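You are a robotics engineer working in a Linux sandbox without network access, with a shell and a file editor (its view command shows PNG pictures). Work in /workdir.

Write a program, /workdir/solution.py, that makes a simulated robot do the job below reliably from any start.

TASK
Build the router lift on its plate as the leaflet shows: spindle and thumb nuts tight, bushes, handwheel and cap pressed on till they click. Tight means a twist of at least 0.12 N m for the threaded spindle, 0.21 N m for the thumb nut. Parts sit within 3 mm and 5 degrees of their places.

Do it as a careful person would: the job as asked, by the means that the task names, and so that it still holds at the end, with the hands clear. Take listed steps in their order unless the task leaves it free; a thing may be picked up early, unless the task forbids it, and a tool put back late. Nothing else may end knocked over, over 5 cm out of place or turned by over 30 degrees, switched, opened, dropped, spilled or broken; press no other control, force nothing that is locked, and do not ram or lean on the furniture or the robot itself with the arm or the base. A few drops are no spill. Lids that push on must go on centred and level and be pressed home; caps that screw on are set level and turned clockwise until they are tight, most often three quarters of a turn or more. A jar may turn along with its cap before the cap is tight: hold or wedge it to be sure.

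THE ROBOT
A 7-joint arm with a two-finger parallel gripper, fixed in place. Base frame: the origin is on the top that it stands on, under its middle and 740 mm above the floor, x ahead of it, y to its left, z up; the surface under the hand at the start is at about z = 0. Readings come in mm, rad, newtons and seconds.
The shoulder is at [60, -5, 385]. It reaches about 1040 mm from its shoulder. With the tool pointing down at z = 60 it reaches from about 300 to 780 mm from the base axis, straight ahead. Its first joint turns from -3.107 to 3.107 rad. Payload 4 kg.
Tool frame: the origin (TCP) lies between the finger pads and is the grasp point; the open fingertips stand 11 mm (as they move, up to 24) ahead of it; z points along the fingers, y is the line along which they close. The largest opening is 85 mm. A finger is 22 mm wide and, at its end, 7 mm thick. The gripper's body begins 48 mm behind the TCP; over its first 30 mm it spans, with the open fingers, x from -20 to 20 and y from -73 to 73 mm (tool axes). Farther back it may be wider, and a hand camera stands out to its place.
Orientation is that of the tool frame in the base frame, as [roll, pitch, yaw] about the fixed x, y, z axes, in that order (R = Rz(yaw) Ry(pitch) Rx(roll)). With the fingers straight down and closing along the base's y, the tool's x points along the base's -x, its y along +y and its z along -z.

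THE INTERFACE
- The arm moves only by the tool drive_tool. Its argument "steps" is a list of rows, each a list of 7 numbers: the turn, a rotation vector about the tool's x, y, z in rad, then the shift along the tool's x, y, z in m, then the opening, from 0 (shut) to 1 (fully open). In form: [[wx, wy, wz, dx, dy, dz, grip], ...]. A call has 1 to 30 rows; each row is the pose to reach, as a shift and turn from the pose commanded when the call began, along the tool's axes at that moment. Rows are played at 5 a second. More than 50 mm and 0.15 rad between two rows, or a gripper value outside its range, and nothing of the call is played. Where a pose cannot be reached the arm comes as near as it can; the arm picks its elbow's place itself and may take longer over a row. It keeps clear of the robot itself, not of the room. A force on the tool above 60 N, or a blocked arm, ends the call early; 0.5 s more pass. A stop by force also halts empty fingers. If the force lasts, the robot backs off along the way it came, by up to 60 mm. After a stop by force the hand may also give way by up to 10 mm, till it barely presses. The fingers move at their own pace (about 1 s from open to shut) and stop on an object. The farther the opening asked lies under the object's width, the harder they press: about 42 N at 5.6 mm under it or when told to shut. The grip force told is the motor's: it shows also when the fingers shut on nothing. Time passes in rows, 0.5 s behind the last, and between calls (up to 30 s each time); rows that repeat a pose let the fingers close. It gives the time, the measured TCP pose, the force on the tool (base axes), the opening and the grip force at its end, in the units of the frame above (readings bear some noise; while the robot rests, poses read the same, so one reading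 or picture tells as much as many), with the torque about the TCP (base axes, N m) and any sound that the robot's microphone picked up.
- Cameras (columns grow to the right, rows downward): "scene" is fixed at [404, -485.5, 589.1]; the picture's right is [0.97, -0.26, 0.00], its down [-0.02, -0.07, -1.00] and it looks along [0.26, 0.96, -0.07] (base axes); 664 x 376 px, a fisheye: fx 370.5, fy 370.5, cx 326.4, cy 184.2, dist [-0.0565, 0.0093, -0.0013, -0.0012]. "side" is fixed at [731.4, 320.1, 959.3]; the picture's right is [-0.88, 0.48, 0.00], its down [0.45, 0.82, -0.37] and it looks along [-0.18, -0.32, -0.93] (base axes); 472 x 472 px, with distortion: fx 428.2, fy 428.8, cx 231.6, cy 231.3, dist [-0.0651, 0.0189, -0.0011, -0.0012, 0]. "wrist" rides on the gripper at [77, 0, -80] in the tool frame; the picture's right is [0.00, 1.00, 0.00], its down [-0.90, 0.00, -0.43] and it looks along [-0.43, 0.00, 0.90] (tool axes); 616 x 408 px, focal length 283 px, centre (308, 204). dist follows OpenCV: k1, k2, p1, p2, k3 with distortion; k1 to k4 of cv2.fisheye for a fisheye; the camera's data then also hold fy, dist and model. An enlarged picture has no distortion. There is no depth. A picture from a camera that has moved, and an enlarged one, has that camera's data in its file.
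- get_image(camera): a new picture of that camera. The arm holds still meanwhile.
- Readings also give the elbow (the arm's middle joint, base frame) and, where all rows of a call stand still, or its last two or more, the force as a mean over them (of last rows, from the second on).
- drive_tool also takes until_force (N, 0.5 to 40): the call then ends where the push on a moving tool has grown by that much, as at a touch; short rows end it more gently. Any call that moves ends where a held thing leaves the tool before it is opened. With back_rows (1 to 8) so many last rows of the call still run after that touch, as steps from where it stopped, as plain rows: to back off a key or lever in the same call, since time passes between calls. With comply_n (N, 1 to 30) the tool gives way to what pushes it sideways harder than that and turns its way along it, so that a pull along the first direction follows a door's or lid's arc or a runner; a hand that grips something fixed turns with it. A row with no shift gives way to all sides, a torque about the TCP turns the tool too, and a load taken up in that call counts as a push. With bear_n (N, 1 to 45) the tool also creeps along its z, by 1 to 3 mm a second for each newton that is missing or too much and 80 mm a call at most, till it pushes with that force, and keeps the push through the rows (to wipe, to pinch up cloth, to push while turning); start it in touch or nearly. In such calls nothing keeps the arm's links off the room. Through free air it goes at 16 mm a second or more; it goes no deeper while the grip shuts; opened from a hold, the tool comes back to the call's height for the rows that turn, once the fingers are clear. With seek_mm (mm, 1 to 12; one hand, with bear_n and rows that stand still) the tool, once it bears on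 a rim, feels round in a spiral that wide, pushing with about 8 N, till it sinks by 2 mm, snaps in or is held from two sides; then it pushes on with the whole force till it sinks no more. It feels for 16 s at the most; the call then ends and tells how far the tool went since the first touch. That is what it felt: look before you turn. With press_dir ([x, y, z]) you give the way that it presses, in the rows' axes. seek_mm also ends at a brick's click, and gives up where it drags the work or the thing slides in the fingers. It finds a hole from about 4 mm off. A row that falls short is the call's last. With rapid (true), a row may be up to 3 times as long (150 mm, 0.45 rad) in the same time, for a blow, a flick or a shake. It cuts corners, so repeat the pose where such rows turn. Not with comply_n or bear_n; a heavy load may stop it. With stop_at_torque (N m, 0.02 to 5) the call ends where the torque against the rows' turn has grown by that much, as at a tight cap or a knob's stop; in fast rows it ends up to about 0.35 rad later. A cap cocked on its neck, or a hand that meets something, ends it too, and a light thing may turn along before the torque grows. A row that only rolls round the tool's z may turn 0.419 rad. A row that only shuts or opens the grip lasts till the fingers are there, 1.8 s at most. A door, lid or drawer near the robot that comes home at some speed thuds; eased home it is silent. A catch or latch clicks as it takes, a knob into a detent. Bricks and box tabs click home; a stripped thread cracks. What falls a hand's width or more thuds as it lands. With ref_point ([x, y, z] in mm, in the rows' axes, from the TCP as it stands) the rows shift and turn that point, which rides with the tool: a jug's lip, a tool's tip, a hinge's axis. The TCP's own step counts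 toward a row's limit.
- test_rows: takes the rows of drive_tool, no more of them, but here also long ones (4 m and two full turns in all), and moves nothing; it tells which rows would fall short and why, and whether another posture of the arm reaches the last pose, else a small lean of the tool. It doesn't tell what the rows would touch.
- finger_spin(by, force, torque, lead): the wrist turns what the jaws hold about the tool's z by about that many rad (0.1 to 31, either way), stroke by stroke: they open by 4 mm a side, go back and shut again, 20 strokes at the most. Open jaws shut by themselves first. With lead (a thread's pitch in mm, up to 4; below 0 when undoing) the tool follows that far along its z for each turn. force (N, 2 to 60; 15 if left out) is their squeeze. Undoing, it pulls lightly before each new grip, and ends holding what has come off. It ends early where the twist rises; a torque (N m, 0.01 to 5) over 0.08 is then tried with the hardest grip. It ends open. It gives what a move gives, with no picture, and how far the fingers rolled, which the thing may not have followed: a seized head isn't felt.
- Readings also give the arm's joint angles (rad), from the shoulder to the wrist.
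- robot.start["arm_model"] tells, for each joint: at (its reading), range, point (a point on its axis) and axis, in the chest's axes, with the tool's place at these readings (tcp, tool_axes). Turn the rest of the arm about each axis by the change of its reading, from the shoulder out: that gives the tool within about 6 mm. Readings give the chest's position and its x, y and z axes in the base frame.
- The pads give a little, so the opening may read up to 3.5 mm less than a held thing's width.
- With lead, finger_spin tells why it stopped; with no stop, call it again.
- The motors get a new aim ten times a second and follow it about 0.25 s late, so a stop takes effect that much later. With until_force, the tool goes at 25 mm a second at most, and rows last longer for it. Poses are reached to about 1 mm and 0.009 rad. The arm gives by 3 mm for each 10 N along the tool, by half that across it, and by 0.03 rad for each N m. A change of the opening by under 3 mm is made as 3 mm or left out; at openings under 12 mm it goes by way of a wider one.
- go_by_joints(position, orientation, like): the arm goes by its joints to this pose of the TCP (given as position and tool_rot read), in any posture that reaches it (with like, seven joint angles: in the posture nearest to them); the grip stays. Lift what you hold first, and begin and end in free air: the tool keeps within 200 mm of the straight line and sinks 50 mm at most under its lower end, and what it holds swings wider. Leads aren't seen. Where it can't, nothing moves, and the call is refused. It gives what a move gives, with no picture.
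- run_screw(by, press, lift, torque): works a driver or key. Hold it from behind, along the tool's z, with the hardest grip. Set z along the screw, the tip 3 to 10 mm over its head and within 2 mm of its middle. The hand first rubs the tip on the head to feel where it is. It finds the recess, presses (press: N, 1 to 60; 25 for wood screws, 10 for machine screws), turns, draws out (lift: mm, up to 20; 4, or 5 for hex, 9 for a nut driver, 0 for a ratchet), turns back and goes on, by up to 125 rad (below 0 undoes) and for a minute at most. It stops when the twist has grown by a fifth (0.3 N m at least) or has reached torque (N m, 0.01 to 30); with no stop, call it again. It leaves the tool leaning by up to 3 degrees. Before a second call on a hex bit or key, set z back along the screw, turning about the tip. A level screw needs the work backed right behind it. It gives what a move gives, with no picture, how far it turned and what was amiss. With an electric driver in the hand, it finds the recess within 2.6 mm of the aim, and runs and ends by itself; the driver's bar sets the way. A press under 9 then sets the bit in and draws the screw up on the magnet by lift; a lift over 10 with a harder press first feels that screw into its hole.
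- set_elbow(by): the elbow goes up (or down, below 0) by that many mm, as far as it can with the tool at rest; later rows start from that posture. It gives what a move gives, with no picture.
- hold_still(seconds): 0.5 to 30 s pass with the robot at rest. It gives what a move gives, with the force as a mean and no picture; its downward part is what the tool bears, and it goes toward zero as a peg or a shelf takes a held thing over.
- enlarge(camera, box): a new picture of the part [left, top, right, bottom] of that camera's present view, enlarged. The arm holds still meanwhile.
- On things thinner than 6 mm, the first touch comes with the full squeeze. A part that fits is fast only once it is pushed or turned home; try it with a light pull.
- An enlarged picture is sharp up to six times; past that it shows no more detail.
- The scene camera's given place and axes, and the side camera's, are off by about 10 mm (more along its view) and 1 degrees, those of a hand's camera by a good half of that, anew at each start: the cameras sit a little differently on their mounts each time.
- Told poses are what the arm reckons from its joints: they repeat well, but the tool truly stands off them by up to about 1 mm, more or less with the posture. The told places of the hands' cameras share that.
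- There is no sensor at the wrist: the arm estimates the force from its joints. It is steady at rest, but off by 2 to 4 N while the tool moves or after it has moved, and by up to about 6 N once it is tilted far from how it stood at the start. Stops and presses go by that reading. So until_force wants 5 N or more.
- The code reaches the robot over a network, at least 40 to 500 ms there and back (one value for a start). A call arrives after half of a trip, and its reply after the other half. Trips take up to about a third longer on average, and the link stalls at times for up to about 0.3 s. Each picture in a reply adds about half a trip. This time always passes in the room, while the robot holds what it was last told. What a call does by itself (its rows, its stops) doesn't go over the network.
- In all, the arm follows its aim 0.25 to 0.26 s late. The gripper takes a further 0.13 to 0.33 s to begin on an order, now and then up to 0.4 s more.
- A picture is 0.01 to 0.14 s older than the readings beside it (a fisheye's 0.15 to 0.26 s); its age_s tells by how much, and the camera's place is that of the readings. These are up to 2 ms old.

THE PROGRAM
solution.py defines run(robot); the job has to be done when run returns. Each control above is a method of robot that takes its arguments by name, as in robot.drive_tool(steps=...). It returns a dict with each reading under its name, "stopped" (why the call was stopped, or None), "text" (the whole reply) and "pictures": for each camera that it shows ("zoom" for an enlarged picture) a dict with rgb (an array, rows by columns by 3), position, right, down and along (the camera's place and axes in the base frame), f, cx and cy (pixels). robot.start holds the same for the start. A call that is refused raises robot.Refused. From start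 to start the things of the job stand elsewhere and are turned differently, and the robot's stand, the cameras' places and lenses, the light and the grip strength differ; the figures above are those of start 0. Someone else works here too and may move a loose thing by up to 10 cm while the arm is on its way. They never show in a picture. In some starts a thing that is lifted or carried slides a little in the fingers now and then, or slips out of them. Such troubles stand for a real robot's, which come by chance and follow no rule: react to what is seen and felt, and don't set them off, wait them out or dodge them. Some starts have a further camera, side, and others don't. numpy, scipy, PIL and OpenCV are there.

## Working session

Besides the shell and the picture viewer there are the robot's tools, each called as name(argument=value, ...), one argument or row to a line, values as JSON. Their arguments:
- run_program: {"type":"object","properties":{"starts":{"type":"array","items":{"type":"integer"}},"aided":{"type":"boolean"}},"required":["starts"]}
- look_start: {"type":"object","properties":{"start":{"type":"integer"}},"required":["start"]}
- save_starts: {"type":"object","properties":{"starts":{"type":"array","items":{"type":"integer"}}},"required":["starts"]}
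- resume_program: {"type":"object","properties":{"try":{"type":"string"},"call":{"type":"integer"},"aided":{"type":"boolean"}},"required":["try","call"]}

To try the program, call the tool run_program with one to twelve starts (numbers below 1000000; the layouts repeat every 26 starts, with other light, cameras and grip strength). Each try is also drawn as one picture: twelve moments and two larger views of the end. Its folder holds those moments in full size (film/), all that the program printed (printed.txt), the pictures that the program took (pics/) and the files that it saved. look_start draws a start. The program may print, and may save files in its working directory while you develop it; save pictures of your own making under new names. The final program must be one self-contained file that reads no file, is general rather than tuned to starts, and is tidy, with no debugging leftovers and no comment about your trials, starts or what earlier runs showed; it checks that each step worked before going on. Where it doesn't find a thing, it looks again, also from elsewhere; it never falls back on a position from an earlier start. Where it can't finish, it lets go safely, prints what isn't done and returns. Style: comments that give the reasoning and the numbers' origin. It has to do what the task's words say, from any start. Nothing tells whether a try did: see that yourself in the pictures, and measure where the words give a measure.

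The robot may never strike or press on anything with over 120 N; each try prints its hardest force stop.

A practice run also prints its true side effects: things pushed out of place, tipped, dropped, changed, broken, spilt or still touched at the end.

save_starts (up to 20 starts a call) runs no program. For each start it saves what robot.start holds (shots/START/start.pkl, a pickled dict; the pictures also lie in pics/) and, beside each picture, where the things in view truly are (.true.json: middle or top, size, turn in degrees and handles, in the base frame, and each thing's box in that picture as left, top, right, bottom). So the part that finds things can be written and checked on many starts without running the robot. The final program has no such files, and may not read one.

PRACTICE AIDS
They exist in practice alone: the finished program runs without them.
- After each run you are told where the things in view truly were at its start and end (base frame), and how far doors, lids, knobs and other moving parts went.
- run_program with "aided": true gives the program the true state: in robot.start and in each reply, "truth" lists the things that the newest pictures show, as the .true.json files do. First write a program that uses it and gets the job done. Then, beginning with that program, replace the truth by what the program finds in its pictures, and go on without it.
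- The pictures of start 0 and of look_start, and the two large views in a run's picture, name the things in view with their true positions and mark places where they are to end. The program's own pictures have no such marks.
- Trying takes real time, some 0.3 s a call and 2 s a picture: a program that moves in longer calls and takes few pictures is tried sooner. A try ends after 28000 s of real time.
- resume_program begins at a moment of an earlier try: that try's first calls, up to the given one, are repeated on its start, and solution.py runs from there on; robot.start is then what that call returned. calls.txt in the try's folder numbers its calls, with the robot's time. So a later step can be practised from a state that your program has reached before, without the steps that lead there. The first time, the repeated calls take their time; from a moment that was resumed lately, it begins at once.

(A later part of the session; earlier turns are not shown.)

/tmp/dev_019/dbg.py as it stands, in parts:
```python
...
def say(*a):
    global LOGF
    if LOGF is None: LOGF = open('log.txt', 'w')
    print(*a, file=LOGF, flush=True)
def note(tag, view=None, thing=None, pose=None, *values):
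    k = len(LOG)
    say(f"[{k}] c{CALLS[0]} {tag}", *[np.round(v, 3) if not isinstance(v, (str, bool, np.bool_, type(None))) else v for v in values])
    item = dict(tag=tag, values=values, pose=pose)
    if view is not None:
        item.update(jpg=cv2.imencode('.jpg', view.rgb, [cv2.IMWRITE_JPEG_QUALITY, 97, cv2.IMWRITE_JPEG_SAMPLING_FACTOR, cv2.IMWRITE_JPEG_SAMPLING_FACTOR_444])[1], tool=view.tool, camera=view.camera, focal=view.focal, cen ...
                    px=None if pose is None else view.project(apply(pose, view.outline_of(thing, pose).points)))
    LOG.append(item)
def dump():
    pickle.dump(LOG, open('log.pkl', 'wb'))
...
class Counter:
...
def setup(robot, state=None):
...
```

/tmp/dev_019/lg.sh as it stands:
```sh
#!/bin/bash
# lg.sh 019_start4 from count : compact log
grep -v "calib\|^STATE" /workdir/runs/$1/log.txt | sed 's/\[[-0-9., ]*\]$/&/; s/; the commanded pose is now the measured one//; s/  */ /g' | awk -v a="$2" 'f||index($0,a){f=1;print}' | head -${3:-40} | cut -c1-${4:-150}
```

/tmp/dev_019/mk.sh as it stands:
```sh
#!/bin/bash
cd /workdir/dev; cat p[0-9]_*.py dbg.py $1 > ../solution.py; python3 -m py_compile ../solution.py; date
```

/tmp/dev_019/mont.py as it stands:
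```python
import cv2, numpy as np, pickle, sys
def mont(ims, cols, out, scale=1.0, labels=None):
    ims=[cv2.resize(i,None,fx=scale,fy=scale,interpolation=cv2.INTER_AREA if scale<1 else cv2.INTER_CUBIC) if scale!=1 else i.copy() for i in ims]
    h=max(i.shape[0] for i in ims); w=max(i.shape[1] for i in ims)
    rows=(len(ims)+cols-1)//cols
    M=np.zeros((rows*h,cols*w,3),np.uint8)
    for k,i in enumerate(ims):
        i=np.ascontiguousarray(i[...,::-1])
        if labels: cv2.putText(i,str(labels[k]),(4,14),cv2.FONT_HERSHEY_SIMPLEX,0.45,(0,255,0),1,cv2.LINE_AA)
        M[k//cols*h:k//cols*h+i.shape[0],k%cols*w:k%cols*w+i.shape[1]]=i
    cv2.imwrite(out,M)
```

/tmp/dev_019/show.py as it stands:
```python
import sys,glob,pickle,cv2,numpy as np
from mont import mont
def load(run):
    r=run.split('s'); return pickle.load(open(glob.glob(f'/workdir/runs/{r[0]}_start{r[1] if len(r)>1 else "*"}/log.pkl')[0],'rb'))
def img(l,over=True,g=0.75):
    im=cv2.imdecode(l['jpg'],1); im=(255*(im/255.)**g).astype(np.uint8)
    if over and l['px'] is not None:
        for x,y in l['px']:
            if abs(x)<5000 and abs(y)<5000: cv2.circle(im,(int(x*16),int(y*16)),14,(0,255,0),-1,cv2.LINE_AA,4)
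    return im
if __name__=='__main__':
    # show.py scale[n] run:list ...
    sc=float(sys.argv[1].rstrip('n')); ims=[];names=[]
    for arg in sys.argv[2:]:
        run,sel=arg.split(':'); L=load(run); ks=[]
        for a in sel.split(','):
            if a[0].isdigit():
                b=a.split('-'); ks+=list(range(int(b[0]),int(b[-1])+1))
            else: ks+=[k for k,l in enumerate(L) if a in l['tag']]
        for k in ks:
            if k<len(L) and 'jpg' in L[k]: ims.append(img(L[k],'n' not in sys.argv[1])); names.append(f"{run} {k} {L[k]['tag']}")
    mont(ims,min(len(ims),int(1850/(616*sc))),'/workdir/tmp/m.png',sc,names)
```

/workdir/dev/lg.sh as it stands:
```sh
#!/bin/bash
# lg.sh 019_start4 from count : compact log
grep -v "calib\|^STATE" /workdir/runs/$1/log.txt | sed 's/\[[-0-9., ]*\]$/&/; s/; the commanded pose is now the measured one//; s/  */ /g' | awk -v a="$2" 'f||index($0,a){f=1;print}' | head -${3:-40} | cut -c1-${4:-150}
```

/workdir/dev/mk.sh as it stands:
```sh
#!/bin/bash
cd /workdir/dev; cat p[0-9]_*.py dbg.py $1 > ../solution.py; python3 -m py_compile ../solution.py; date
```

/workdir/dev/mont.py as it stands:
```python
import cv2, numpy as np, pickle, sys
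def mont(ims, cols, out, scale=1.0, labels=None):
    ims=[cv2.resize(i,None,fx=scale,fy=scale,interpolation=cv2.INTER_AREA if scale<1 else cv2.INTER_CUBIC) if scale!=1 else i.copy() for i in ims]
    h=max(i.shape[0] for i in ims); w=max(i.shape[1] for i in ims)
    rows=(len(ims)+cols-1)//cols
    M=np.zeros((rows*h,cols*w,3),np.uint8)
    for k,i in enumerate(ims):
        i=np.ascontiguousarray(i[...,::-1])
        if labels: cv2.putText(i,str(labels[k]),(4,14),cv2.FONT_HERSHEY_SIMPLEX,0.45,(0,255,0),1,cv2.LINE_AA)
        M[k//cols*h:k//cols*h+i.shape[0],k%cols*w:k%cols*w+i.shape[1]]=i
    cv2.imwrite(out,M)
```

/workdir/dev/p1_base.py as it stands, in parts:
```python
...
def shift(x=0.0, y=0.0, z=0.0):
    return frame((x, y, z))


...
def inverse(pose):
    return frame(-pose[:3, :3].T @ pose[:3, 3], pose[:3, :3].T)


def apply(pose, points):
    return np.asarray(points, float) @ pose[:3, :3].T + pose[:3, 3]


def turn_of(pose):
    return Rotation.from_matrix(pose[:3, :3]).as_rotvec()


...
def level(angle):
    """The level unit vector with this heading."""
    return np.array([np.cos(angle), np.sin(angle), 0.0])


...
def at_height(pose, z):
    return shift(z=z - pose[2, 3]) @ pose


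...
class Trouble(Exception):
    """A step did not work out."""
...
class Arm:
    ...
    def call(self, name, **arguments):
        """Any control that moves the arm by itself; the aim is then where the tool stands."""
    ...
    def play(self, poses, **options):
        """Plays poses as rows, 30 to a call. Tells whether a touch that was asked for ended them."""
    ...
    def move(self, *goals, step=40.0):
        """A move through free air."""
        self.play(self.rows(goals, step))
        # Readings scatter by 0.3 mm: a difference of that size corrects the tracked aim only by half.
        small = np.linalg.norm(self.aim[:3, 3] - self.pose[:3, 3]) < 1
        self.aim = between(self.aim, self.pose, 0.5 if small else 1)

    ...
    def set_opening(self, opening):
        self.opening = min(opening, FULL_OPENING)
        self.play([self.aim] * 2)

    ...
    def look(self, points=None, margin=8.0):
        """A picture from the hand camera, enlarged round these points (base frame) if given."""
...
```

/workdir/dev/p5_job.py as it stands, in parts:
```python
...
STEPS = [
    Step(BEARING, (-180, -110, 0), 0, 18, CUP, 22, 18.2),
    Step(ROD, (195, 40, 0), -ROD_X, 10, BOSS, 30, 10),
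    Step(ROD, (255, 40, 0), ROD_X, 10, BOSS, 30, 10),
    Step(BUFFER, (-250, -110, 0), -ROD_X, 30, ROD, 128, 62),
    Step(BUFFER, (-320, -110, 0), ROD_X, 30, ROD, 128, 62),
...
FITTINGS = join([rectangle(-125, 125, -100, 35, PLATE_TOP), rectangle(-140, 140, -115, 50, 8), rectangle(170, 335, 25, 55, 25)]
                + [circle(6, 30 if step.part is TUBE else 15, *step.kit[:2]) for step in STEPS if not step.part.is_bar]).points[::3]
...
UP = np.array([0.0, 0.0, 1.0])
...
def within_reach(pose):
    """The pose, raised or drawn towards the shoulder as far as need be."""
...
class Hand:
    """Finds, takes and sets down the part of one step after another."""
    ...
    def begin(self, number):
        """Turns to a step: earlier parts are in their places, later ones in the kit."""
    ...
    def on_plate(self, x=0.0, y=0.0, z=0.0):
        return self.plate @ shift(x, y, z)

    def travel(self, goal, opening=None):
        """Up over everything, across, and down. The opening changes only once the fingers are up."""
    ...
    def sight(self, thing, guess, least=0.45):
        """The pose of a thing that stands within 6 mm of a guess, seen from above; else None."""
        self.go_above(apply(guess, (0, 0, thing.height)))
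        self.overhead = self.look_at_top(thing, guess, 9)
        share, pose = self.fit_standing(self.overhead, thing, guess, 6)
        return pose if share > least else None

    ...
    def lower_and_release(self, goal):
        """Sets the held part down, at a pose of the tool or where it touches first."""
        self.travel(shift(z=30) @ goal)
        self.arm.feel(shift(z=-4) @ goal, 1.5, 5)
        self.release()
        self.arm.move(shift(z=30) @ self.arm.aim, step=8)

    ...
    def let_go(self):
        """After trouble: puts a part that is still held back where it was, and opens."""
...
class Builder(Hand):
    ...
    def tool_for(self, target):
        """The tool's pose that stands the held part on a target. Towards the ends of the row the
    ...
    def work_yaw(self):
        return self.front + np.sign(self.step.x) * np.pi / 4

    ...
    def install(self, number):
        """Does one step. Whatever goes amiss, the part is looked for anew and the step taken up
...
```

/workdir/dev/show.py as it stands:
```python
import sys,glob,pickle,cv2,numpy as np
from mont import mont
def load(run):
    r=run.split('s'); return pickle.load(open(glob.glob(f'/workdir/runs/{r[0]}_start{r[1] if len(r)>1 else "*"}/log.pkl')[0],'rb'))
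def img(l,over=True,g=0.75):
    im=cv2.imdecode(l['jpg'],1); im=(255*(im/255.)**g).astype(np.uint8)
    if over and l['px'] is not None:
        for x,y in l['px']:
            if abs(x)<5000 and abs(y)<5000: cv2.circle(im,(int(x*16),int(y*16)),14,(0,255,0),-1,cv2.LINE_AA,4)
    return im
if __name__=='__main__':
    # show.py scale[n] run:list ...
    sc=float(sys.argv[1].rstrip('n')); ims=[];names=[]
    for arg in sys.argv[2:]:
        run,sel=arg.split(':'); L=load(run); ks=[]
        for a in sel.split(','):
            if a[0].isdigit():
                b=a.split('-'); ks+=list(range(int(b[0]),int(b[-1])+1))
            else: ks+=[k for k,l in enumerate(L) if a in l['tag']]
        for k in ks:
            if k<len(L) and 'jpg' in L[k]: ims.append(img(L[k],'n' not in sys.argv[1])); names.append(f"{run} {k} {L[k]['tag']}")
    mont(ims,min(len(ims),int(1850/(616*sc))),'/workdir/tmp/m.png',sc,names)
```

```bash
cd /workdir/dev; cat > t11.py <<'EOF'
import os,traceback
START=int(os.getcwd().split('start')[-1].split('_')[0]) if 'start' in os.getcwd() else -1
RNG=np.random.default_rng(START+1000)
PLAN={}
def plan(carry=(),lift=(),moved=()):
    PLAN.update({k:'carry' for k in carry}); PLAN.update({k:'lift' for k in lift}); PLAN.update({k:'moved' for k in moved})
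exec(open('/workdir/dev/plan.py').read()) if False else None
PLANS=__PLANS__
plan(**PLANS.get(START,{}))
_pick=Hand.pick
def pick(self,pose):
    _pick(self,pose)
    k=[i for i,s in enumerate(STEPS) if s is self.step][0]; b=self; arm=self.arm; step=self.step
    kind=PLAN.get(k)
    if kind=='lift':
        PLAN.pop(k)
        arm.move(shift(*RNG.normal(0,1.0,2),-RNG.uniform(0,20))@arm.aim); arm.set_opening(b.part.width+14)
    elif kind=='carry':
        PLAN.pop(k)
        mouth=b.on_plate(step.x,0,max(step.mouth,0))
        back = 0 if b.part.is_bar else b.part.radius + step.guide.mouth_radius + 3
        got=[]; arm.move=lambda *g,step=40: got.append(arm.rows(g,step))
        b.travel(b.tool_for(shift(*(20 * UP - back * level(b.work_yaw()))) @ mouth)); del arm.move
        rows=got[-1]; n=int(RNG.integers(1,len(rows)-2)); pre=max(0,n-10)
        if pre: arm.play(rows[:pre])
        st=[inverse(arm.aim)@p for p in rows[pre:n+3]]
        R=[[*turn_of(s).tolist(),*(s[:3,3]/1000).tolist(),0.0 if i+pre<n else min(1,(b.part.width+14)/85)] for i,s in enumerate(st)]
        arm.call('drive_tool',steps=R); arm.set_opening(b.part.width+14)
    else: return
    arm.dropped=True
    raise Trouble(f'forced {kind} drop at {apply(inverse(b.plate),arm.pose[:3,3]).round(0)}')
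Hand.pick=pick
def displace(b,k,now):
    # takes the part of step k and stands it up to 10 cm from its peg
    arm=b.arm; b.begin(k)
    b.others=[(s.part,b.on_plate(s.x,0,s.seat)) for s in STEPS[:now]]+[(s.part,b.on_plate(*s.kit)) for j,s in enumerate(STEPS) if j>=now and j!=k]
    b.obstacles=np.vstack([apply(p,t.hull[::3]) for t,p in b.others]+[apply(b.plate,FITTINGS)])
    _pick(b,b.sight(b.part,b.kit))
    for _ in range(3000):
        a,r=RNG.uniform(0,6.28),RNG.uniform(35,100); xy=np.array(b.step.kit[:2])+r*level(a)[:2]
        p=b.on_plate(*xy)
        if abs(xy[0])<365 and -225<xy[1]<60 and np.linalg.norm((b.obstacles-p[:3,3])[:,:2],axis=1).min()>b.part.radius+10: break
    g=shift(*(p-b.kit)[:3,3])@b.taken_at
    b.lower_and_release(within_reach(g)); say('DISPLACED',k,b.part.name,xy.round(0))
def run(robot):
    robot=Counter(robot)
    arm,b=setup(robot); t0=time.time(); bad=[]
    try:
        for k in range(20):
            say('STEP',k,STEPS[k].part.name,'call',robot.n,'t',arm.reply['time_s'],'real',round(time.time()-t0),PLAN.get(k,''))
            if PLAN.get(k)=='moved':
                PLAN.pop(k)
                try: displace(b,k,k)
                except Trouble as e: say('displace trouble',e); b.let_go()
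            n=robot.n
            try: b.install(k)
            except Trouble as e:
                say('FAILED',k,STEPS[k].part.name,e); bad.append((k,str(e)))
                if k in (0,1,2,5,8,9,10,11): break
            except Exception: 
                say(traceback.format_exc()); bad.append((k,'CRASH')); break
        arm.move(within_reach(at_height(arm.aim,330))); note('end',arm.look())
        print('DONE' if not bad else ('FAILED',bad))
    finally: dump()
EOF
cat > mk11.sh <<'EOF'
#!/bin/bash
cd /workdir/dev; python3 - "$1" <<'PY'
import sys
s=open('t11.py').read().replace("exec(open('/workdir/dev/plan.py').read()) if False else None\n","").replace('__PLANS__',open(sys.argv[1]).read())
open('t11b.py','w').write(s)
PY
./mk.sh t11b.py
EOF
chmod +x mk11.sh; cat > pl1.txt <<'EOF'
{26:dict(carry=(0,3,12,16,19),lift=(6,18)),
 27:dict(carry=(4,6,13,17,18),lift=(0,15)),
 28:dict(),
 29:dict(),
 30:dict(carry=(7,14,15),lift=(1,3,9,16)),
 31:dict(carry=(1,12,16),lift=(8,13,19),moved=(4,)),
 32:dict(carry=(9,15,19),lift=(4,5,11),moved=(12,)),
 34:dict(carry=(8,13,18),lift=(7,17),moved=(0,16)),
 35:dict(carry=(5,11,17),lift=(12,),moved=(6,19)),
 36:dict(carry=(2,10,14),lift=(18,),moved=(15,))}
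EOF
./mk11.sh pl1.txt
```

```text
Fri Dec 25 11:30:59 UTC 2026
```

run_program(
  starts=[26,27,28,29,30,31,32,34,35,36],
  aided=true,
)

```text
start 26: the program ran to its end; ended at 247 s after 128 calls; force stops 0; side effects: none; picture: runs/021_start26/film.png
truly, at the start (base frame, mm): lift carriage middle [657.0, -241.0, 31.0], turned 135.0 degrees; lift bridge middle [576.0, 53.0, 33.0], turned 135.0 degrees; thrust bearing middle [675.0, -102.0, 26.0], turned 135.0 degrees; brass collar middle [718.0, -60.0, 29.0], turned 135.0 degrees; scale ring middle [456.0, 202.0, 24.0], turned 135.0 degrees; guide rod middle [304.0, 57.0, 79.0], turned 135.0 degrees; rubber buffer middle [725.0, -152.0, 24.0], turned 135.0 degrees; pillar tube middle [354.0, 106.0, 74.0], turned 135.0 degrees; pillar washer middle [399.0, 152.0, 33.0], turned 135.0 degrees; guide rod middle [262.0, 99.0, 79.0], turned 135.0 degrees; rubber buffer middle [774.0, -201.0, 24.0], turned 135.0 degrees; pillar tube middle [311.0, 149.0, 74.0], turned 135.0 degrees; pillar washer middle [357.0, 195.0, 33.0], turned 135.0 degrees; threaded spindle middle [219.0, 142.0, 92.0], turned 135.0 degrees; handwheel middle [403.0, 255.0, 37.0], turned 135.0 degrees; hub cap middle [350.0, 308.0, 28.0], turned 135.0 degrees
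truly, at the end (base frame, mm): lift carriage middle [657.0, -241.0, 31.0], turned 135.0 degrees; lift bridge middle [576.0, 53.0, 33.0], turned 135.0 degrees; thrust bearing middle [443.0, -244.0, 13.0], turned 99.0 degrees; brass collar middle [718.0, -60.0, 29.0], turned 135.0 degrees; scale ring middle [456.0, 202.0, 24.0], turned 135.0 degrees; guide rod middle [304.0, 57.0, 79.0], turned 135.0 degrees; rubber buffer middle [725.0, -152.0, 24.0], turned 135.0 degrees; pillar tube middle [354.0, 106.0, 74.0], turned 135.0 degrees; pillar washer middle [399.0, 152.0, 33.0], turned 135.0 degrees; guide rod middle [262.0, 99.0, 79.0], turned 135.0 degrees; rubber buffer middle [774.0, -201.0, 24.0], turned 135.0 degrees; pillar tube middle [311.0, 149.0, 74.0], turned 135.0 degrees; pillar washer middle [357.0, 195.0, 33.0], turned 135.0 degrees; threaded spindle middle [219.0, 142.0, 92.0], turned 135.0 degrees; handwheel middle [403.0, 255.0, 37.0], turned 135.0 degrees; hub cap middle [350.0, 308.0, 28.0], turned 135.0 degrees
('FAILED', [(0, 'it is nowhere to be seen')])

start 27: the program ran to its end; ended at 2090 s after 812 calls; force stops 0; side effects: none; picture: runs/021_start27/film.png
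truly, at the start (base frame, mm): lift carriage middle [728.0, -170.0, 31.0], turned 135.0 degrees; lift bridge middle [647.0, 124.0, 33.0], turned 135.0 degrees; thrust bearing middle [746.0, -32.0, 26.0], turned 135.0 degrees; brass collar middle [788.0, 11.0, 29.0], turned 135.0 degrees; scale ring middle [527.0, 272.0, 24.0], turned 135.0 degrees; guide rod middle [375.0, 127.0, 79.0], turned 135.0 degrees; rubber buffer middle [796.0, -81.0, 24.0], turned 135.0 degrees; pillar tube middle [424.0, 177.0, 74.0], turned 135.0 degrees; pillar washer middle [470.0, 223.0, 33.0], turned 135.0 degrees; guide rod middle [332.0, 170.0, 79.0], turned 135.0 degrees; rubber buffer middle [845.0, -130.0, 24.0], turned 135.0 degrees; pillar tube middle [382.0, 219.0, 74.0], turned 135.0 degrees; pillar washer middle [428.0, 265.0, 33.0], turned 135.0 degrees; threaded spindle middle [290.0, 212.0, 92.0], turned 135.0 degrees; handwheel middle [474.0, 325.0, 37.0], turned 135.0 degrees; hub cap middle [421.0, 378.0, 28.0], turned 135.0 degrees
truly, at the end (base frame, mm): lift carriage middle [565.0, 42.0, 69.0], turned 134.0 degrees; lift bridge middle [541.0, 18.0, 142.0], turned 135.0 degrees; thrust bearing middle [541.0, 18.0, 44.0], turned 175.0 degrees; brass collar middle [541.0, 18.0, 146.0], turned 179.0 degrees; scale ring middle [541.0, 18.0, 160.0], turned 175.0 degrees; guide rod middle [583.0, -25.0, 89.0], turned 111.0 degrees; rubber buffer middle [583.0, -25.0, 54.0], turned 139.0 degrees; pillar tube middle [614.0, -57.0, 83.0], turned 111.0 degrees; pillar washer middle [614.0, -57.0, 149.0], turned 67.0 degrees; guide rod middle [499.0, 61.0, 89.0], turned -167.0 degrees; rubber buffer middle [498.0, 61.0, 54.0], turned -49.0 degrees; pillar tube middle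 [467.0, 92.0, 83.0], turned -169.0 degrees; pillar washer middle [467.0, 92.0, 149.0], turned -170.0 degrees; threaded spindle middle [541.0, 18.0, 112.0], turned 144.0 degrees; handwheel middle [541.0, 18.0, 183.0], turned -26.0 degrees; hub cap middle [541.0, 18.0, 204.0], turned 133.0 degrees
DONE

start 28: the program ran to its end; ended at 1524 s after 545 calls; force stops 0; side effects: none; picture: runs/021_start28/film.png
truly, at the start (base frame, mm): lift carriage middle [693.0, -134.0, 31.0], turned 135.0 degrees; lift bridge middle [612.0, 159.0, 33.0], turned 135.0 degrees; thrust bearing middle [711.0, 4.0, 26.0], turned 135.0 degrees; brass collar middle [753.0, 46.0, 29.0], turned 135.0 degrees; scale ring middle [491.0, 308.0, 24.0], turned 135.0 degrees; guide rod middle [339.0, 163.0, 79.0], turned 135.0 degrees; rubber buffer middle [760.0, -46.0, 24.0], turned 135.0 degrees; pillar tube middle [389.0, 212.0, 74.0], turned 135.0 degrees; pillar washer middle [435.0, 258.0, 33.0], turned 135.0 degrees; guide rod middle [297.0, 205.0, 79.0], turned 135.0 degrees; rubber buffer middle [810.0, -95.0, 24.0], turned 135.0 degrees; pillar tube middle [346.0, 255.0, 74.0], turned 135.0 degrees; pillar washer middle [392.0, 301.0, 33.0], turned 135.0 degrees; threaded spindle middle [254.0, 248.0, 92.0], turned 135.0 degrees; handwheel middle [438.0, 361.0, 37.0], turned 135.0 degrees; hub cap middle [385.0, 414.0, 28.0], turned 135.0 degrees
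truly, at the end (base frame, mm): lift carriage middle [530.0, 77.0, 69.0], turned 135.0 degrees; lift bridge middle [506.0, 53.0, 142.0], turned 135.0 degrees; thrust bearing middle [505.0, 53.0, 44.0], turned 179.0 degrees; brass collar middle [506.0, 53.0, 146.0], turned 177.0 degrees; scale ring middle [506.0, 53.0, 160.0], turned 169.0 degrees; guide rod middle [548.0, 11.0, 89.0], turned 102.0 degrees; rubber buffer middle [548.0, 10.0, 54.0], turned 145.0 degrees; pillar tube middle [580.0, -21.0, 83.0], turned 102.0 degrees; pillar washer middle [580.0, -21.0, 149.0], turned 103.0 degrees; guide rod middle [463.0, 96.0, 89.0], turned -175.0 degrees; rubber buffer middle [463.0, 95.0, 54.0], turned -130.0 degrees; pillar tube middle [431.0, 127.0, 83.0], turned -176.0 degrees; pillar washer middle [431.0, 127.0, 149.0], turned -177.0 degrees; threaded spindle middle [506.0, 53.0, 112.0], turned 132.0 degrees; handwheel middle [506.0, 53.0, 183.0], turned 136.0 degrees; hub cap middle [506.0, 53.0, 204.0], turned 128.0 degrees
DONE

start 29: the program ran to its end; ended at 1838 s after 745 calls; force stops 0; side effects: none; picture: runs/021_start29/film.png
truly, at the start (base frame, mm): lift carriage middle [693.0, -276.0, 31.0], turned 135.0 degrees; lift bridge middle [612.0, 18.0, 33.0], turned 135.0 degrees; thrust bearing middle [711.0, -138.0, 26.0], turned 135.0 degrees; brass collar middle [753.0, -95.0, 29.0], turned 135.0 degrees; scale ring middle [491.0, 166.0, 24.0], turned 135.0 degrees; guide rod middle [339.0, 21.0, 79.0], turned 135.0 degrees; rubber buffer middle [760.0, -187.0, 24.0], turned 135.0 degrees; pillar tube middle [389.0, 71.0, 74.0], turned 135.0 degrees; pillar washer middle [435.0, 117.0, 33.0], turned 135.0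 degrees; guide rod middle [297.0, 64.0, 79.0], turned 135.0 degrees; rubber buffer middle [810.0, -237.0, 24.0], turned 135.0 degrees; pillar tube middle [346.0, 113.0, 74.0], turned 135.0 degrees; pillar washer middle [392.0, 159.0, 33.0], turned 135.0 degrees; threaded spindle middle [255.0, 106.0, 92.0], turned 135.0 degrees; handwheel middle [438.0, 219.0, 37.0], turned 135.0 degrees; hub cap middle [385.0, 272.0, 28.0], turned 135.0 degrees
truly, at the end (base frame, mm): lift carriage middle [530.0, -64.0, 69.0], turned 134.0 degrees; lift bridge middle [505.0, -88.0, 142.0], turned 135.0 degrees; thrust bearing middle [505.0, -88.0, 44.0], turned -168.0 degrees; brass collar middle [506.0, -88.0, 146.0], turned -172.0 degrees; scale ring middle [506.0, -88.0, 160.0], turned -180.0 degrees; guide rod middle [547.0, -131.0, 89.0], turned 130.0 degrees; rubber buffer middle [548.0, -131.0, 54.0], turned 149.0 degrees; pillar tube middle [579.0, -164.0, 83.0], turned 113.0 degrees; pillar washer middle [579.0, -164.0, 149.0], turned 115.0 degrees; guide rod middle [463.0, -46.0, 89.0], turned -148.0 degrees; rubber buffer middle [463.0, -46.0, 54.0], turned -117.0 degrees; pillar tube middle [431.0, -14.0, 84.0], turned -156.0 degrees; pillar washer middle [431.0, -13.0, 149.0], turned -159.0 degrees; threaded spindle middle [506.0, -88.0, 112.0], turned 157.0 degrees; handwheel middle [506.0, -88.0, 183.0], turned 150.0 degrees; hub cap middle [506.0, -88.0, 204.0], turned 144.0 degrees
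('FAILED', [(17, 'the fingers met something')])

start 30: the program ran to its end; ended at 2347 s after 907 calls; force stops 0; side effects: none; picture: runs/021_start30/film.png
truly, at the start (base frame, mm): lift carriage middle [728.0, -170.0, 31.0], turned 135.0 degrees; lift bridge middle [647.0, 124.0, 33.0], turned 135.0 degrees; thrust bearing middle [746.0, -32.0, 26.0], turned 135.0 degrees; brass collar middle [788.0, 11.0, 29.0], turned 135.0 degrees; scale ring middle [527.0, 272.0, 24.0], turned 135.0 degrees; guide rod middle [375.0, 127.0, 79.0], turned 135.0 degrees; rubber buffer middle [795.0, -81.0, 24.0], turned 135.0 degrees; pillar tube middle [424.0, 177.0, 74.0], turned 135.0 degrees; pillar washer middle [470.0, 223.0, 33.0], turned 135.0 degrees; guide rod middle [332.0, 170.0, 79.0], turned 135.0 degrees; rubber buffer middle [845.0, -131.0, 24.0], turned 135.0 degrees; pillar tube middle [382.0, 219.0, 74.0], turned 135.0 degrees; pillar washer middle [428.0, 265.0, 33.0], turned 135.0 degrees; threaded spindle middle [290.0, 212.0, 92.0], turned 135.0 degrees; handwheel middle [474.0, 325.0, 37.0], turned 135.0 degrees; hub cap middle [421.0, 378.0, 28.0], turned 135.0 degrees
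truly, at the end (base frame, mm): lift carriage middle [565.0, 41.0, 69.0], turned 135.0 degrees; lift bridge middle [540.0, 17.0, 142.0], turned 135.0 degrees; thrust bearing middle [540.0, 17.0, 44.0], turned -178.0 degrees; brass collar middle [540.0, 17.0, 146.0], turned 176.0 degrees; scale ring middle [537.0, 106.0, 34.0], turned 131.0 degrees; guide rod middle [582.0, -26.0, 89.0], turned 112.0 degrees; rubber buffer middle [583.0, -26.0, 54.0], turned 134.0 degrees; pillar tube middle [614.0, -58.0, 83.0], turned 121.0 degrees; pillar washer middle [614.0, -57.0, 149.0], turned 113.0 degrees; guide rod middle [498.0, 59.0, 89.0], turned -167.0 degrees; rubber buffer middle [498.0, 59.0, 54.0], turned -126.0 degrees; pillar tube middle [466.0, 91.0, 83.0], turned -168.0 degrees; pillar washer middle [466.0, 91.0, 149.0], turned 23.0 degrees; threaded spindle middle [540.0, 17.0, 112.0], turned 145.0 degrees; handwheel middle [540.0, 17.0, 183.0], turned 142.0 degrees; hub cap middle [540.0, 17.0, 204.0], turned 134.0 degrees
('FAILED', [(15, "something is in the hand's way")])

start 31: the program ran to its end; ended at 2692 s after 1023 calls; force stops 0; side effects: none; picture: runs/021_start31/film.png
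truly, at the start (base frame, mm): lift carriage middle [728.0, -241.0, 31.0], turned 135.0 degrees; lift bridge middle [647.0, 53.0, 33.0], turned 135.0 degrees; thrust bearing middle [746.0, -103.0, 26.0], turned 135.0 degrees; brass collar middle [788.0, -60.0, 29.0], turned 135.0 degrees; scale ring middle [527.0, 202.0, 24.0], turned 135.0 degrees; guide rod middle [375.0, 57.0, 79.0], turned 135.0 degrees; rubber buffer middle [795.0, -152.0, 24.0], turned 135.0 degrees; pillar tube middle [424.0, 106.0, 74.0], turned 135.0 degrees; pillar washer middle [470.0, 152.0, 33.0], turned 135.0 degrees; guide rod middle [332.0, 99.0, 79.0], turned 135.0 degrees; rubber buffer middle [845.0, -202.0, 24.0], turned 135.0 degrees; pillar tube middle [382.0, 148.0, 74.0], turned 135.0 degrees; pillar washer middle [428.0, 194.0, 33.0], turned 135.0 degrees; threaded spindle middle [290.0, 141.0, 92.0], turned 135.0 degrees; handwheel middle [474.0, 255.0, 37.0], turned 135.0 degrees; hub cap middle [421.0, 308.0, 28.0], turned 135.0 degrees
truly, at the end (base frame, mm): lift carriage middle [566.0, -30.0, 69.0], turned 135.0 degrees; lift bridge middle [541.0, -54.0, 142.0], turned 135.0 degrees; thrust bearing middle [541.0, -54.0, 44.0], turned -174.0 degrees; brass collar middle [606.0, -52.0, 41.0], turned 161.0 degrees; scale ring middle [541.0, -54.0, 152.0], turned -177.0 degrees; guide rod middle [584.0, -96.0, 89.0], turned 132.0 degrees; rubber buffer middle [584.0, -96.0, 54.0], turned 146.0 degrees; pillar tube middle [615.0, -128.0, 84.0], turned 117.0 degrees; pillar washer middle [615.0, -128.0, 149.0], turned 104.0 degrees; guide rod middle [499.0, -11.0, 89.0], turned 158.0 degrees; rubber buffer middle [499.0, -11.0, 54.0], turned -136.0 degrees; pillar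 tube middle [467.0, 21.0, 83.0], turned -160.0 degrees; pillar washer middle [467.0, 21.0, 149.0], turned -155.0 degrees; threaded spindle middle [541.0, -54.0, 112.0], turned 153.0 degrees; handwheel middle [541.0, -54.0, 183.0], turned 148.0 degrees; hub cap middle [541.0, -54.0, 204.0], turned 142.0 degrees
('FAILED', [(12, 'it is nowhere to be seen'), (15, 'it is nowhere to be seen'), (16, "something is in the hand's way")])

start 32: the program ran to its end; ended at 1087 s after 454 calls; force stops 0; side effects: none; picture: runs/021_start32/film.png
truly, at the start (base frame, mm): lift carriage middle [728.0, -170.0, 31.0], turned 135.0 degrees; lift bridge middle [647.0, 124.0, 33.0], turned 135.0 degrees; thrust bearing middle [746.0, -32.0, 26.0], turned 135.0 degrees; brass collar middle [788.0, 11.0, 29.0], turned 135.0 degrees; scale ring middle [527.0, 272.0, 24.0], turned 135.0 degrees; guide rod middle [375.0, 127.0, 79.0], turned 135.0 degrees; rubber buffer middle [796.0, -81.0, 24.0], turned 135.0 degrees; pillar tube middle [424.0, 177.0, 74.0], turned 135.0 degrees; pillar washer middle [470.0, 223.0, 33.0], turned 135.0 degrees; guide rod middle [332.0, 170.0, 79.0], turned 135.0 degrees; rubber buffer middle [845.0, -130.0, 24.0], turned 135.0 degrees; pillar tube middle [382.0, 219.0, 74.0], turned 135.0 degrees; pillar washer middle [428.0, 265.0, 33.0], turned 135.0 degrees; threaded spindle middle [290.0, 212.0, 92.0], turned 135.0 degrees; handwheel middle [474.0, 325.0, 37.0], turned 135.0 degrees; hub cap middle [421.0, 378.0, 28.0], turned 135.0 degrees
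truly, at the end (base frame, mm): lift carriage middle [565.0, 42.0, 69.0], turned 134.0 degrees; lift bridge middle [647.0, 124.0, 33.0], turned 135.0 degrees; thrust bearing middle [541.0, 18.0, 44.0], turned -178.0 degrees; brass collar middle [788.0, 11.0, 29.0], turned 135.0 degrees; scale ring middle [527.0, 272.0, 24.0], turned 135.0 degrees; guide rod middle [582.0, -25.0, 89.0], turned 110.0 degrees; rubber buffer middle [584.0, -24.0, 54.0], turned 140.0 degrees; pillar tube middle [463.0, -46.0, 8.0], turned -132.0 degrees; pillar washer middle [470.0, 223.0, 33.0], turned 135.0 degrees; guide rod middle [499.0, 61.0, 89.0], turned -160.0 degrees; rubber buffer middle [498.0, 60.0, 54.0], turned -128.0 degrees; pillar tube middle [382.0, 219.0, 74.0], turned 135.0 degrees; pillar washer middle [428.0, 265.0, 33.0], turned 135.0 degrees; threaded spindle middle [541.0, 18.0, 112.0], turned 152.0 degrees; handwheel middle [474.0, 325.0, 37.0], turned 135.0 degrees; hub cap middle [421.0, 378.0, 28.0], turned 135.0 degrees
('FAILED', [(9, 'it is nowhere to be seen')])

start 34: the program ran to its end; ended at 903 s after 393 calls; force stops 0; side effects: none; picture: runs/021_start34/film.png
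truly, at the start (base frame, mm): lift carriage middle [728.0, -241.0, 31.0], turned 135.0 degrees; lift bridge middle [647.0, 53.0, 33.0], turned 135.0 degrees; thrust bearing middle [746.0, -103.0, 26.0], turned 135.0 degrees; brass collar middle [788.0, -60.0, 29.0], turned 135.0 degrees; scale ring middle [527.0, 202.0, 24.0], turned 135.0 degrees; guide rod middle [375.0, 57.0, 79.0], turned 135.0 degrees; rubber buffer middle [795.0, -152.0, 24.0], turned 135.0 degrees; pillar tube middle [424.0, 106.0, 74.0], turned 135.0 degrees; pillar washer middle [470.0, 152.0, 33.0], turned 135.0 degrees; guide rod middle [332.0, 99.0, 79.0], turned 135.0 degrees; rubber buffer middle [845.0, -202.0, 24.0], turned 135.0 degrees; pillar tube middle [382.0, 148.0, 74.0], turned 135.0 degrees; pillar washer middle [428.0, 194.0, 33.0], turned 135.0 degrees; threaded spindle middle [290.0, 141.0, 92.0], turned 135.0 degrees; handwheel middle [474.0, 255.0, 37.0], turned 135.0 degrees; hub cap middle [421.0, 308.0, 28.0], turned 135.0 degrees
truly, at the end (base frame, mm): lift carriage middle [566.0, -29.0, 69.0], turned 135.0 degrees; lift bridge middle [647.0, 53.0, 33.0], turned 135.0 degrees; thrust bearing middle [541.0, -53.0, 44.0], turned 142.0 degrees; brass collar middle [788.0, -60.0, 29.0], turned 135.0 degrees; scale ring middle [527.0, 202.0, 24.0], turned 135.0 degrees; guide rod middle [585.0, -96.0, 89.0], turned 128.0 degrees; rubber buffer middle [584.0, -96.0, 54.0], turned 130.0 degrees; pillar tube middle [424.0, 106.0, 74.0], turned 135.0 degrees; pillar washer middle [470.0, 152.0, 33.0], turned 135.0 degrees; guide rod middle [499.0, -11.0, 89.0], turned -155.0 degrees; rubber buffer middle [499.0, -11.0, 54.0], turned -117.0 degrees; pillar tube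 middle [382.0, 148.0, 74.0], turned 135.0 degrees; pillar washer middle [428.0, 194.0, 33.0], turned 135.0 degrees; threaded spindle middle [485.0, -187.0, 6.0], turned -133.0 degrees; handwheel middle [474.0, 255.0, 37.0], turned 135.0 degrees; hub cap middle [421.0, 308.0, 28.0], turned 135.0 degrees
('FAILED', [(8, 'CRASH')])

start 35: the program ran to its end; ended at 1927 s after 725 calls; force stops 0; side effects: none; picture: runs/021_start35/film.png
truly, at the start (base frame, mm): lift carriage middle [728.0, -170.0, 31.0], turned 135.0 degrees; lift bridge middle [647.0, 124.0, 33.0], turned 135.0 degrees; thrust bearing middle [746.0, -32.0, 26.0], turned 135.0 degrees; brass collar middle [788.0, 11.0, 29.0], turned 135.0 degrees; scale ring middle [527.0, 272.0, 24.0], turned 135.0 degrees; guide rod middle [375.0, 127.0, 79.0], turned 135.0 degrees; rubber buffer middle [795.0, -81.0, 24.0], turned 135.0 degrees; pillar tube middle [424.0, 177.0, 74.0], turned 135.0 degrees; pillar washer middle [470.0, 223.0, 33.0], turned 135.0 degrees; guide rod middle [332.0, 170.0, 79.0], turned 135.0 degrees; rubber buffer middle [845.0, -131.0, 24.0], turned 135.0 degrees; pillar tube middle [382.0, 219.0, 74.0], turned 135.0 degrees; pillar washer middle [428.0, 265.0, 33.0], turned 135.0 degrees; threaded spindle middle [290.0, 212.0, 92.0], turned 135.0 degrees; handwheel middle [474.0, 325.0, 37.0], turned 135.0 degrees; hub cap middle [421.0, 378.0, 28.0], turned 135.0 degrees
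truly, at the end (base frame, mm): lift carriage middle [565.0, 42.0, 69.0], turned 135.0 degrees; lift bridge middle [541.0, 17.0, 142.0], turned 135.0 degrees; thrust bearing middle [541.0, 17.0, 44.0], turned -179.0 degrees; brass collar middle [540.0, 17.0, 146.0], turned -167.0 degrees; scale ring middle [540.0, 17.0, 160.0], turned -172.0 degrees; guide rod middle [583.0, -25.0, 89.0], turned 115.0 degrees; rubber buffer middle [583.0, -26.0, 54.0], turned 139.0 degrees; pillar tube middle [614.0, -57.0, 83.0], turned 110.0 degrees; pillar washer middle [615.0, -58.0, 149.0], turned 113.0 degrees; guide rod middle [498.0, 59.0, 89.0], turned -162.0 degrees; rubber buffer middle [498.0, 60.0, 54.0], turned -126.0 degrees; pillar tube middle [467.0, 91.0, 83.0], turned -169.0 degrees; pillar washer middle [466.0, 91.0, 149.0], turned -170.0 degrees; threaded spindle middle [541.0, 18.0, 112.0], turned 145.0 degrees; handwheel middle [541.0, 18.0, 183.0], turned 142.0 degrees; hub cap middle [541.0, 18.0, 204.0], turned 83.0 degrees
DONE

start 36: the program crashed; ended at 368 s after 183 calls; force stops 0; side effects: none; picture: runs/021_start36/film.png
truly, at the start (base frame, mm): lift carriage middle [728.0, -240.0, 31.0], turned 135.0 degrees; lift bridge middle [647.0, 53.0, 33.0], turned 135.0 degrees; thrust bearing middle [746.0, -102.0, 26.0], turned 135.0 degrees; brass collar middle [788.0, -60.0, 29.0], turned 135.0 degrees; scale ring middle [527.0, 202.0, 24.0], turned 135.0 degrees; guide rod middle [375.0, 57.0, 79.0], turned 135.0 degrees; rubber buffer middle [796.0, -152.0, 24.0], turned 135.0 degrees; pillar tube middle [424.0, 106.0, 74.0], turned 135.0 degrees; pillar washer middle [470.0, 152.0, 33.0], turned 135.0 degrees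; guide rod middle [332.0, 99.0, 79.0], turned 135.0 degrees; rubber buffer middle [845.0, -201.0, 24.0], turned 135.0 degrees; pillar tube middle [382.0, 149.0, 74.0], turned 135.0 degrees; pillar washer middle [428.0, 195.0, 33.0], turned 135.0 degrees; threaded spindle middle [290.0, 142.0, 92.0], turned 135.0 degrees; handwheel middle [474.0, 255.0, 37.0], turned 135.0 degrees; hub cap middle [421.0, 308.0, 28.0], turned 135.0 degrees
truly, at the end (base frame, mm): lift carriage middle [728.0, -240.0, 31.0], turned 135.0 degrees; lift bridge middle [647.0, 53.0, 33.0], turned 135.0 degrees; thrust bearing middle [542.0, -53.0, 44.0], turned -172.0 degrees; brass collar middle [788.0, -60.0, 29.0], turned 135.0 degrees; scale ring middle [527.0, 202.0, 24.0], turned 135.0 degrees; guide rod middle [584.0, -95.0, 89.0], turned 125.0 degrees; rubber buffer middle [796.0, -152.0, 24.0], turned 135.0 degrees; pillar tube middle [424.0, 106.0, 74.0], turned 135.0 degrees; pillar washer middle [470.0, 152.0, 33.0], turned 135.0 degrees; guide rod middle [429.0, -21.0, 25.0], turned -161.0 degrees; rubber buffer middle [845.0, -201.0, 24.0], turned 135.0 degrees; pillar tube middle [382.0, 149.0, 74.0], turned 135.0 degrees; pillar washer middle [428.0, 195.0, 33.0], turned 135.0 degrees; threaded spindle middle [290.0, 142.0, 92.0], turned 135.0 degrees; handwheel middle [474.0, 255.0, 37.0], turned 135.0 degrees; hub cap middle [421.0, 308.0, 28.0], turned 135.0 degrees
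Traceback (most recent call last):
  File "solution.py", line 1571, in run
    arm.move(within_reach(at_height(arm.aim,330))); note('end',arm.look())
    ~~~~~~~~^^^^^^^^^^^^^^^^^^^^^^^^^^^^^^^^^^^^^^
  File "solution.py", line 165, in move
    self.play(self.rows(goals, step))
    ~~~~~~~~~^^^^^^^^^^^^^^^^^^^^^^^^
  File "solution.py", line 149, in play
    raise Trouble(f"the arm stopped: {stopped}")
<run_path>.Trouble: the arm stopped: out of reach
```

```bash
cd /workdir/dev; ./lg.sh 021_start29 "STEP 16" 70 170
```

```text
STEP 16 thumb nut call 450 t 996.1 real 1149 
[146] c459 sight thumb nut 0.871 [ 0.997 -0.172 -0.03 ]
[147] c461 sight thumb nut 0.819 [0.167 0.013 0.192]
[148] c464 gripped 29.5 39.2 -0.0 10.0 -1.72
[149] c467 held thumb nut [0.892 0.792 0.798] [ 0.23 -0.424 -0.14 ] [ 0. -0.002 -0. ] 29.5
[150] c468 sight stud 0.618 [0.526 0.492 0. ]
[151] c470 entry True 138.865 [0.249 0.07 ] [-0.5 -0.7 -0.8]
 <471 finger_spin> fingers rolled: 16.232 [0.145, 0.897, 0.834, 1.485, -0.726, 1.073, -2.817]
 <471 finger_spin> strokes: 6 [0.145, 0.897, 0.834, 1.485, -0.726, 1.073, -2.817]
[152] c471 spun None 182.6 16.232
 <472 finger_spin> fingers rolled: 12.566 [0.168, 0.911, 0.874, 1.492, -0.754, 1.079, -2.803]
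 <472 finger_spin> strokes: 5 [0.168, 0.911, 0.874, 1.492, -0.754, 1.079, -2.803]
[153] c472 spun None 181.5 12.566
 <473 finger_spin> fingers rolled: 8.988 [0.072, 0.852, 0.665, 1.482, -0.574, 0.995, -1.99]
 <473 finger_spin> strokes: 5 [0.072, 0.852, 0.665, 1.482, -0.574, 0.995, -1.99]
 <473 finger_spin> stopped: the twist at the wrist rose to the torque asked for [0.072, 0.852, 0.665, 1.482, -0.574, 0.995, -1.99]
[154] c473 spun the twist at the wrist rose to the torque asked for 180.2 8.988
[155] c477 seated thumb nut 0.829 [0.493 0.43 0.558]
STEP 17 thumb nut call 477 t 1231.3 real 1630 
[156] c484 sight thumb nut 0.837 [-0.22 -0.142 0.008]
[157] c486 sight thumb nut 0.861 [ 1.564 0.435 -0.018]
[158] c489 gripped 29.3 39.3 -0.0 10.0 -1.758
 <491 drive_tool> heard: thud [-0.658, 0.567, -1.077, 2.138, 0.693, 0.841, 0.37]
 <491 drive_tool> stopped in row 13: the held thing left the tool [-0.658, 0.567, -1.077, 2.138, 0.693, 0.841, 0.37]
TROUBLE the arm stopped: stopped in row 13: the held thing left the tool
[159] c497 sight thumb nut 0.236 [-0.767 0.622 -0.008]
[160] c502 search 2 [85.279 82.553 75.44 ]
[161] c506 above [1.31 1.28 1.024 1.33 1.352 1.014 1.012 1.333 0.707]
[162] c506 beside 1.352 [168.494 -4.831 6.644] 0.021
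[163] c510 sight thumb nut 0.824 [-1.119 0.306 -0.099]
TROUBLE the fingers met something
[164] c519 search 3 [86.053 83.999 77.354]
[165] c525 above [1.338 1.295 1.293 1.433 1.099 1.386 1.079 1.357 1.314]
[166] c525 beside 1.433 [168.461 -4.673 6.501] 0.018
[167] c531 sight thumb nut 0.771 [-0.389 0.8 -0.307]
TROUBLE the fingers met something
[168] c537 sight thumb nut 0.219 [ 0.715 0.387 -0.001]
[169] c539 sight thumb nut 0.882 [ 0.179 -0.29 -0.017]
[170] c543 sight thumb nut 0.83 [-1.088 1.473 -0.045]
TROUBLE the fingers met something
[171] c550 sight thumb nut 0.219 [ 0.647 0.393 -0.008]
[172] c552 sight thumb nut 0.893 [-0.099 0.205 -0.024]
[173] c556 sight thumb nut 0.819 [-0.848 1.012 -0.143]
TROUBLE the fingers met something
[174] c566 search 2 [88.445 81.254 76.094]
[175] c572 above [1.155 1.115 1.16 1.107 1.14 0.863 0.883 1.158 0.701]
[176] c572 beside 1.16 [168.49 -4.36 5.844] 0.077
[177] c578 sight thumb nut 0.59 [-1.657 0.107 -0.035]
TROUBLE the fingers met something
[178] c584 sight thumb nut 0.253 [-0.717 0.584 -0.013]
[179] c589 search 3 [85.458 80.123 75.268]
[180] c593 above [1.502 1.494 1.485 1.497 1.512 1.517 1.11 1.12 0.702]
[181] c593 beside 1.517 [168.34 -4.842 6.489] 0.012
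[182] c597 sight thumb nut 0.819 [ 1.141 -0.292 0.043]
TROUBLE the fingers met something
[183] c603 sight thumb nut 0.191 [ 0.828 0.526 -0. ]
[184] c605 sight thumb nut 0.86 [ 0.097 -0.097 -0.02 ]
[185] c609 sight thumb nut 0.814 [ 1.349 -0.409 -0.081]
TROUBLE the fingers met something
[186] c619 search 4 [85.883 82.658 76.167]
[187] c625 above [1.37 1.297 1.256 1.396 1.066 1.37 1.287 1.072 0.688]
[188] c625 beside 1.396 [168.159 -4.696 5.68 ] 0.025
[189] c631 sight thumb nut 0.819 [ 0.694 -1.343 -0.212]
TROUBLE the fingers met something
[190] c638 sight thumb nut 0.18 [ 0.838 0.394 -0.003]
[191] c640 sight thumb nut 0.893 [-0.269 -0.302 -0.019]
[192] c644 sight thumb nut 0.824 [ 1.048 -1.236 0.009]
TROUBLE the fingers met something
[193] c651 sight thumb nut 0.23 [-0.971 0.45 -0.004]
[194] c653 sight thumb nut 0.876 [ 0.215 0.001 -0.027]
```

```bash
cd /workdir/dev; for s in 26 27 28 29 30 31 32 34 35 36; do echo "== $s"; grep -h "^STEP\|TROUBLE\|FAILED\|DISPL" ../runs/021_start$s/log.txt | awk '/^STEP/{s=$2" "$3" c"$(NF>9?NF-5:NF-4); next} {if(s!=""){printf "\n%s: ", s; s=""}; sub(/^TROUBLE /,""); printf "%s | ", $0}' | cut -c1-330; echo; done
```

```text
== 26

0 thrust c22: forced carry drop at [ -1.  30. 189.] | the arm stopped: stopped in row 9: the arm was blocked (hand on something outside); the commanded pose is now the measured one | FAILED 0 thrust bearing it is nowhere to be seen | 

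== 27

0 thrust c22: forced lift drop at [-180. -110.   51.] | 
4 rubber c126: forced carry drop at [-185.  -61.  187.] | 
6 bush c196: forced carry drop at [-246. -175.  155.] | 
13 pillar c410: forced carry drop at [-91.  14. 206.] | the arm stopped: stopped in row 3: the held thing left the tool; the commanded pose is now the measured one | the arm stopped: stopped in row 1: the held thing left the tool; the commanded pose is now the measured one | 
15 scale c528: forced lift drop at [ 190. -172.   55.] | 
17 thumb c594: forced carry drop at [ 90.  15. 189.] | the fingers met something | 
18 handwheel c674: forced carry drop at [155. -83. 237.] | 

== 28

== 29

17 thumb ccall: the arm stopped: stopped in row 13: the held thing left the tool; the commanded pose is now the measured one | the fingers met something | the fingers met something | the fingers met something | the fingers met something | the fingers met something | the fingers met something | the fingers met something | the fin

== 30

1 guide c45: forced lift drop at [197.  41. 137.] | 
3 rubber c105: forced lift drop at [-248. -111.   43.] | 
7 bush c223: forced carry drop at [-272. -153.  205.] | the fingers shut on nothing | 
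9 pillar c368: forced lift drop at [194. -30. 140.] | 
14 pillar c525: forced carry drop at [215. -65. 206.] | 
15 scale c579: forced carry drop at [ 48. -20. 210.] | something is in the hand's way | something is in the hand's way | something is in the hand's way | something is in the hand's way | something is in the hand's way | something is in the hand's way | something is in the hand's way | something is in the hand's way | something i
16 thumb c725: forced lift drop at [326. -90.  57.] | 

== 31

1 guide c46: forced carry drop at [-49.  11. 185.] | it is no longer where it was seen | 
4 rubber c166: DISPLACED 4 rubber buffer [-344.  -23.] | 
8 threaded c325: forced lift drop at [315.  43. 131.] | 
12 brass c455: forced carry drop at [-28. -11. 220.] | FAILED 12 brass collar it is nowhere to be seen | 
13 pillar c563: forced lift drop at [196. -94.  65.] | 
15 scale ccall: FAILED 15 scale ring it is nowhere to be seen | 
16 thumb c748: forced carry drop at [-38.   1. 208.] | something is in the hand's way | something is in the hand's way | something is in the hand's way | something is in the hand's way | something is in the hand's way | something is in the hand's way | something is in the hand's way | something is in the hand's way | something i
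19 hub c983: forced lift drop at [ 340. -171.   62.] | 

== 32

4 rubber c119: forced lift drop at [-318. -112.   38.] | 
5 carriage c159: forced lift drop at [-262.   35.   58.] | 
9 pillar c285: forced carry drop at [-70.   8. 290.] | the arm stopped: out of reach | the arm stopped: stopped in row 28: the arm was blocked (upper arm on something outside); the commanded pose is now the measured one | the fingers met something | the fingers met something | FAILED 9 pillar tube it is nowhere to be seen | 

== 34

0 thrust c22: DISPLACED 0 thrust bearing [-96. -66.] | 
3 rubber ccall: the arm stopped: stopped in row 4: the held thing left the tool; the commanded pose is now the measured one | 
7 bush c262: forced lift drop at [-315. -180.   75.] | 
8 threaded c304: forced carry drop at [  0.  19. 197.] | the fingers met something | 

== 35

5 carriage c143: forced carry drop at [-242.   34.  194.] | 
6 bush c179: DISPLACED 6 bush [-186. -204.] | 
11 bridge c355: forced carry drop at [  0. -93. 206.] | 
12 brass c419: forced lift drop at [-178. -170.   59.] | 
17 thumb c559: forced carry drop at [ 89.  16. 207.] | the arm stopped: stopped in row 15: the arm was blocked (upper arm on something outside); the commanded pose is now the measured one | 
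19 hub c661: DISPLACED 19 hub cap [ 303. -178.] | 

== 36

2 guide c69: forced carry drop at [151.  25. 280.] | the fingers met something | the fingers met something | the arm stopped: out of reach | something is in the hand's way | the arm stopped: out of reach | the arm stopped: out of reach | the arm stopped: out of reach | the arm stopped: out of reach | the arm stopped: out of reac
```

```bash
cd /workdir/dev; python3 show.py 0.74 021s29:160-163,165,166,167,169
```

```text
(no output)
```

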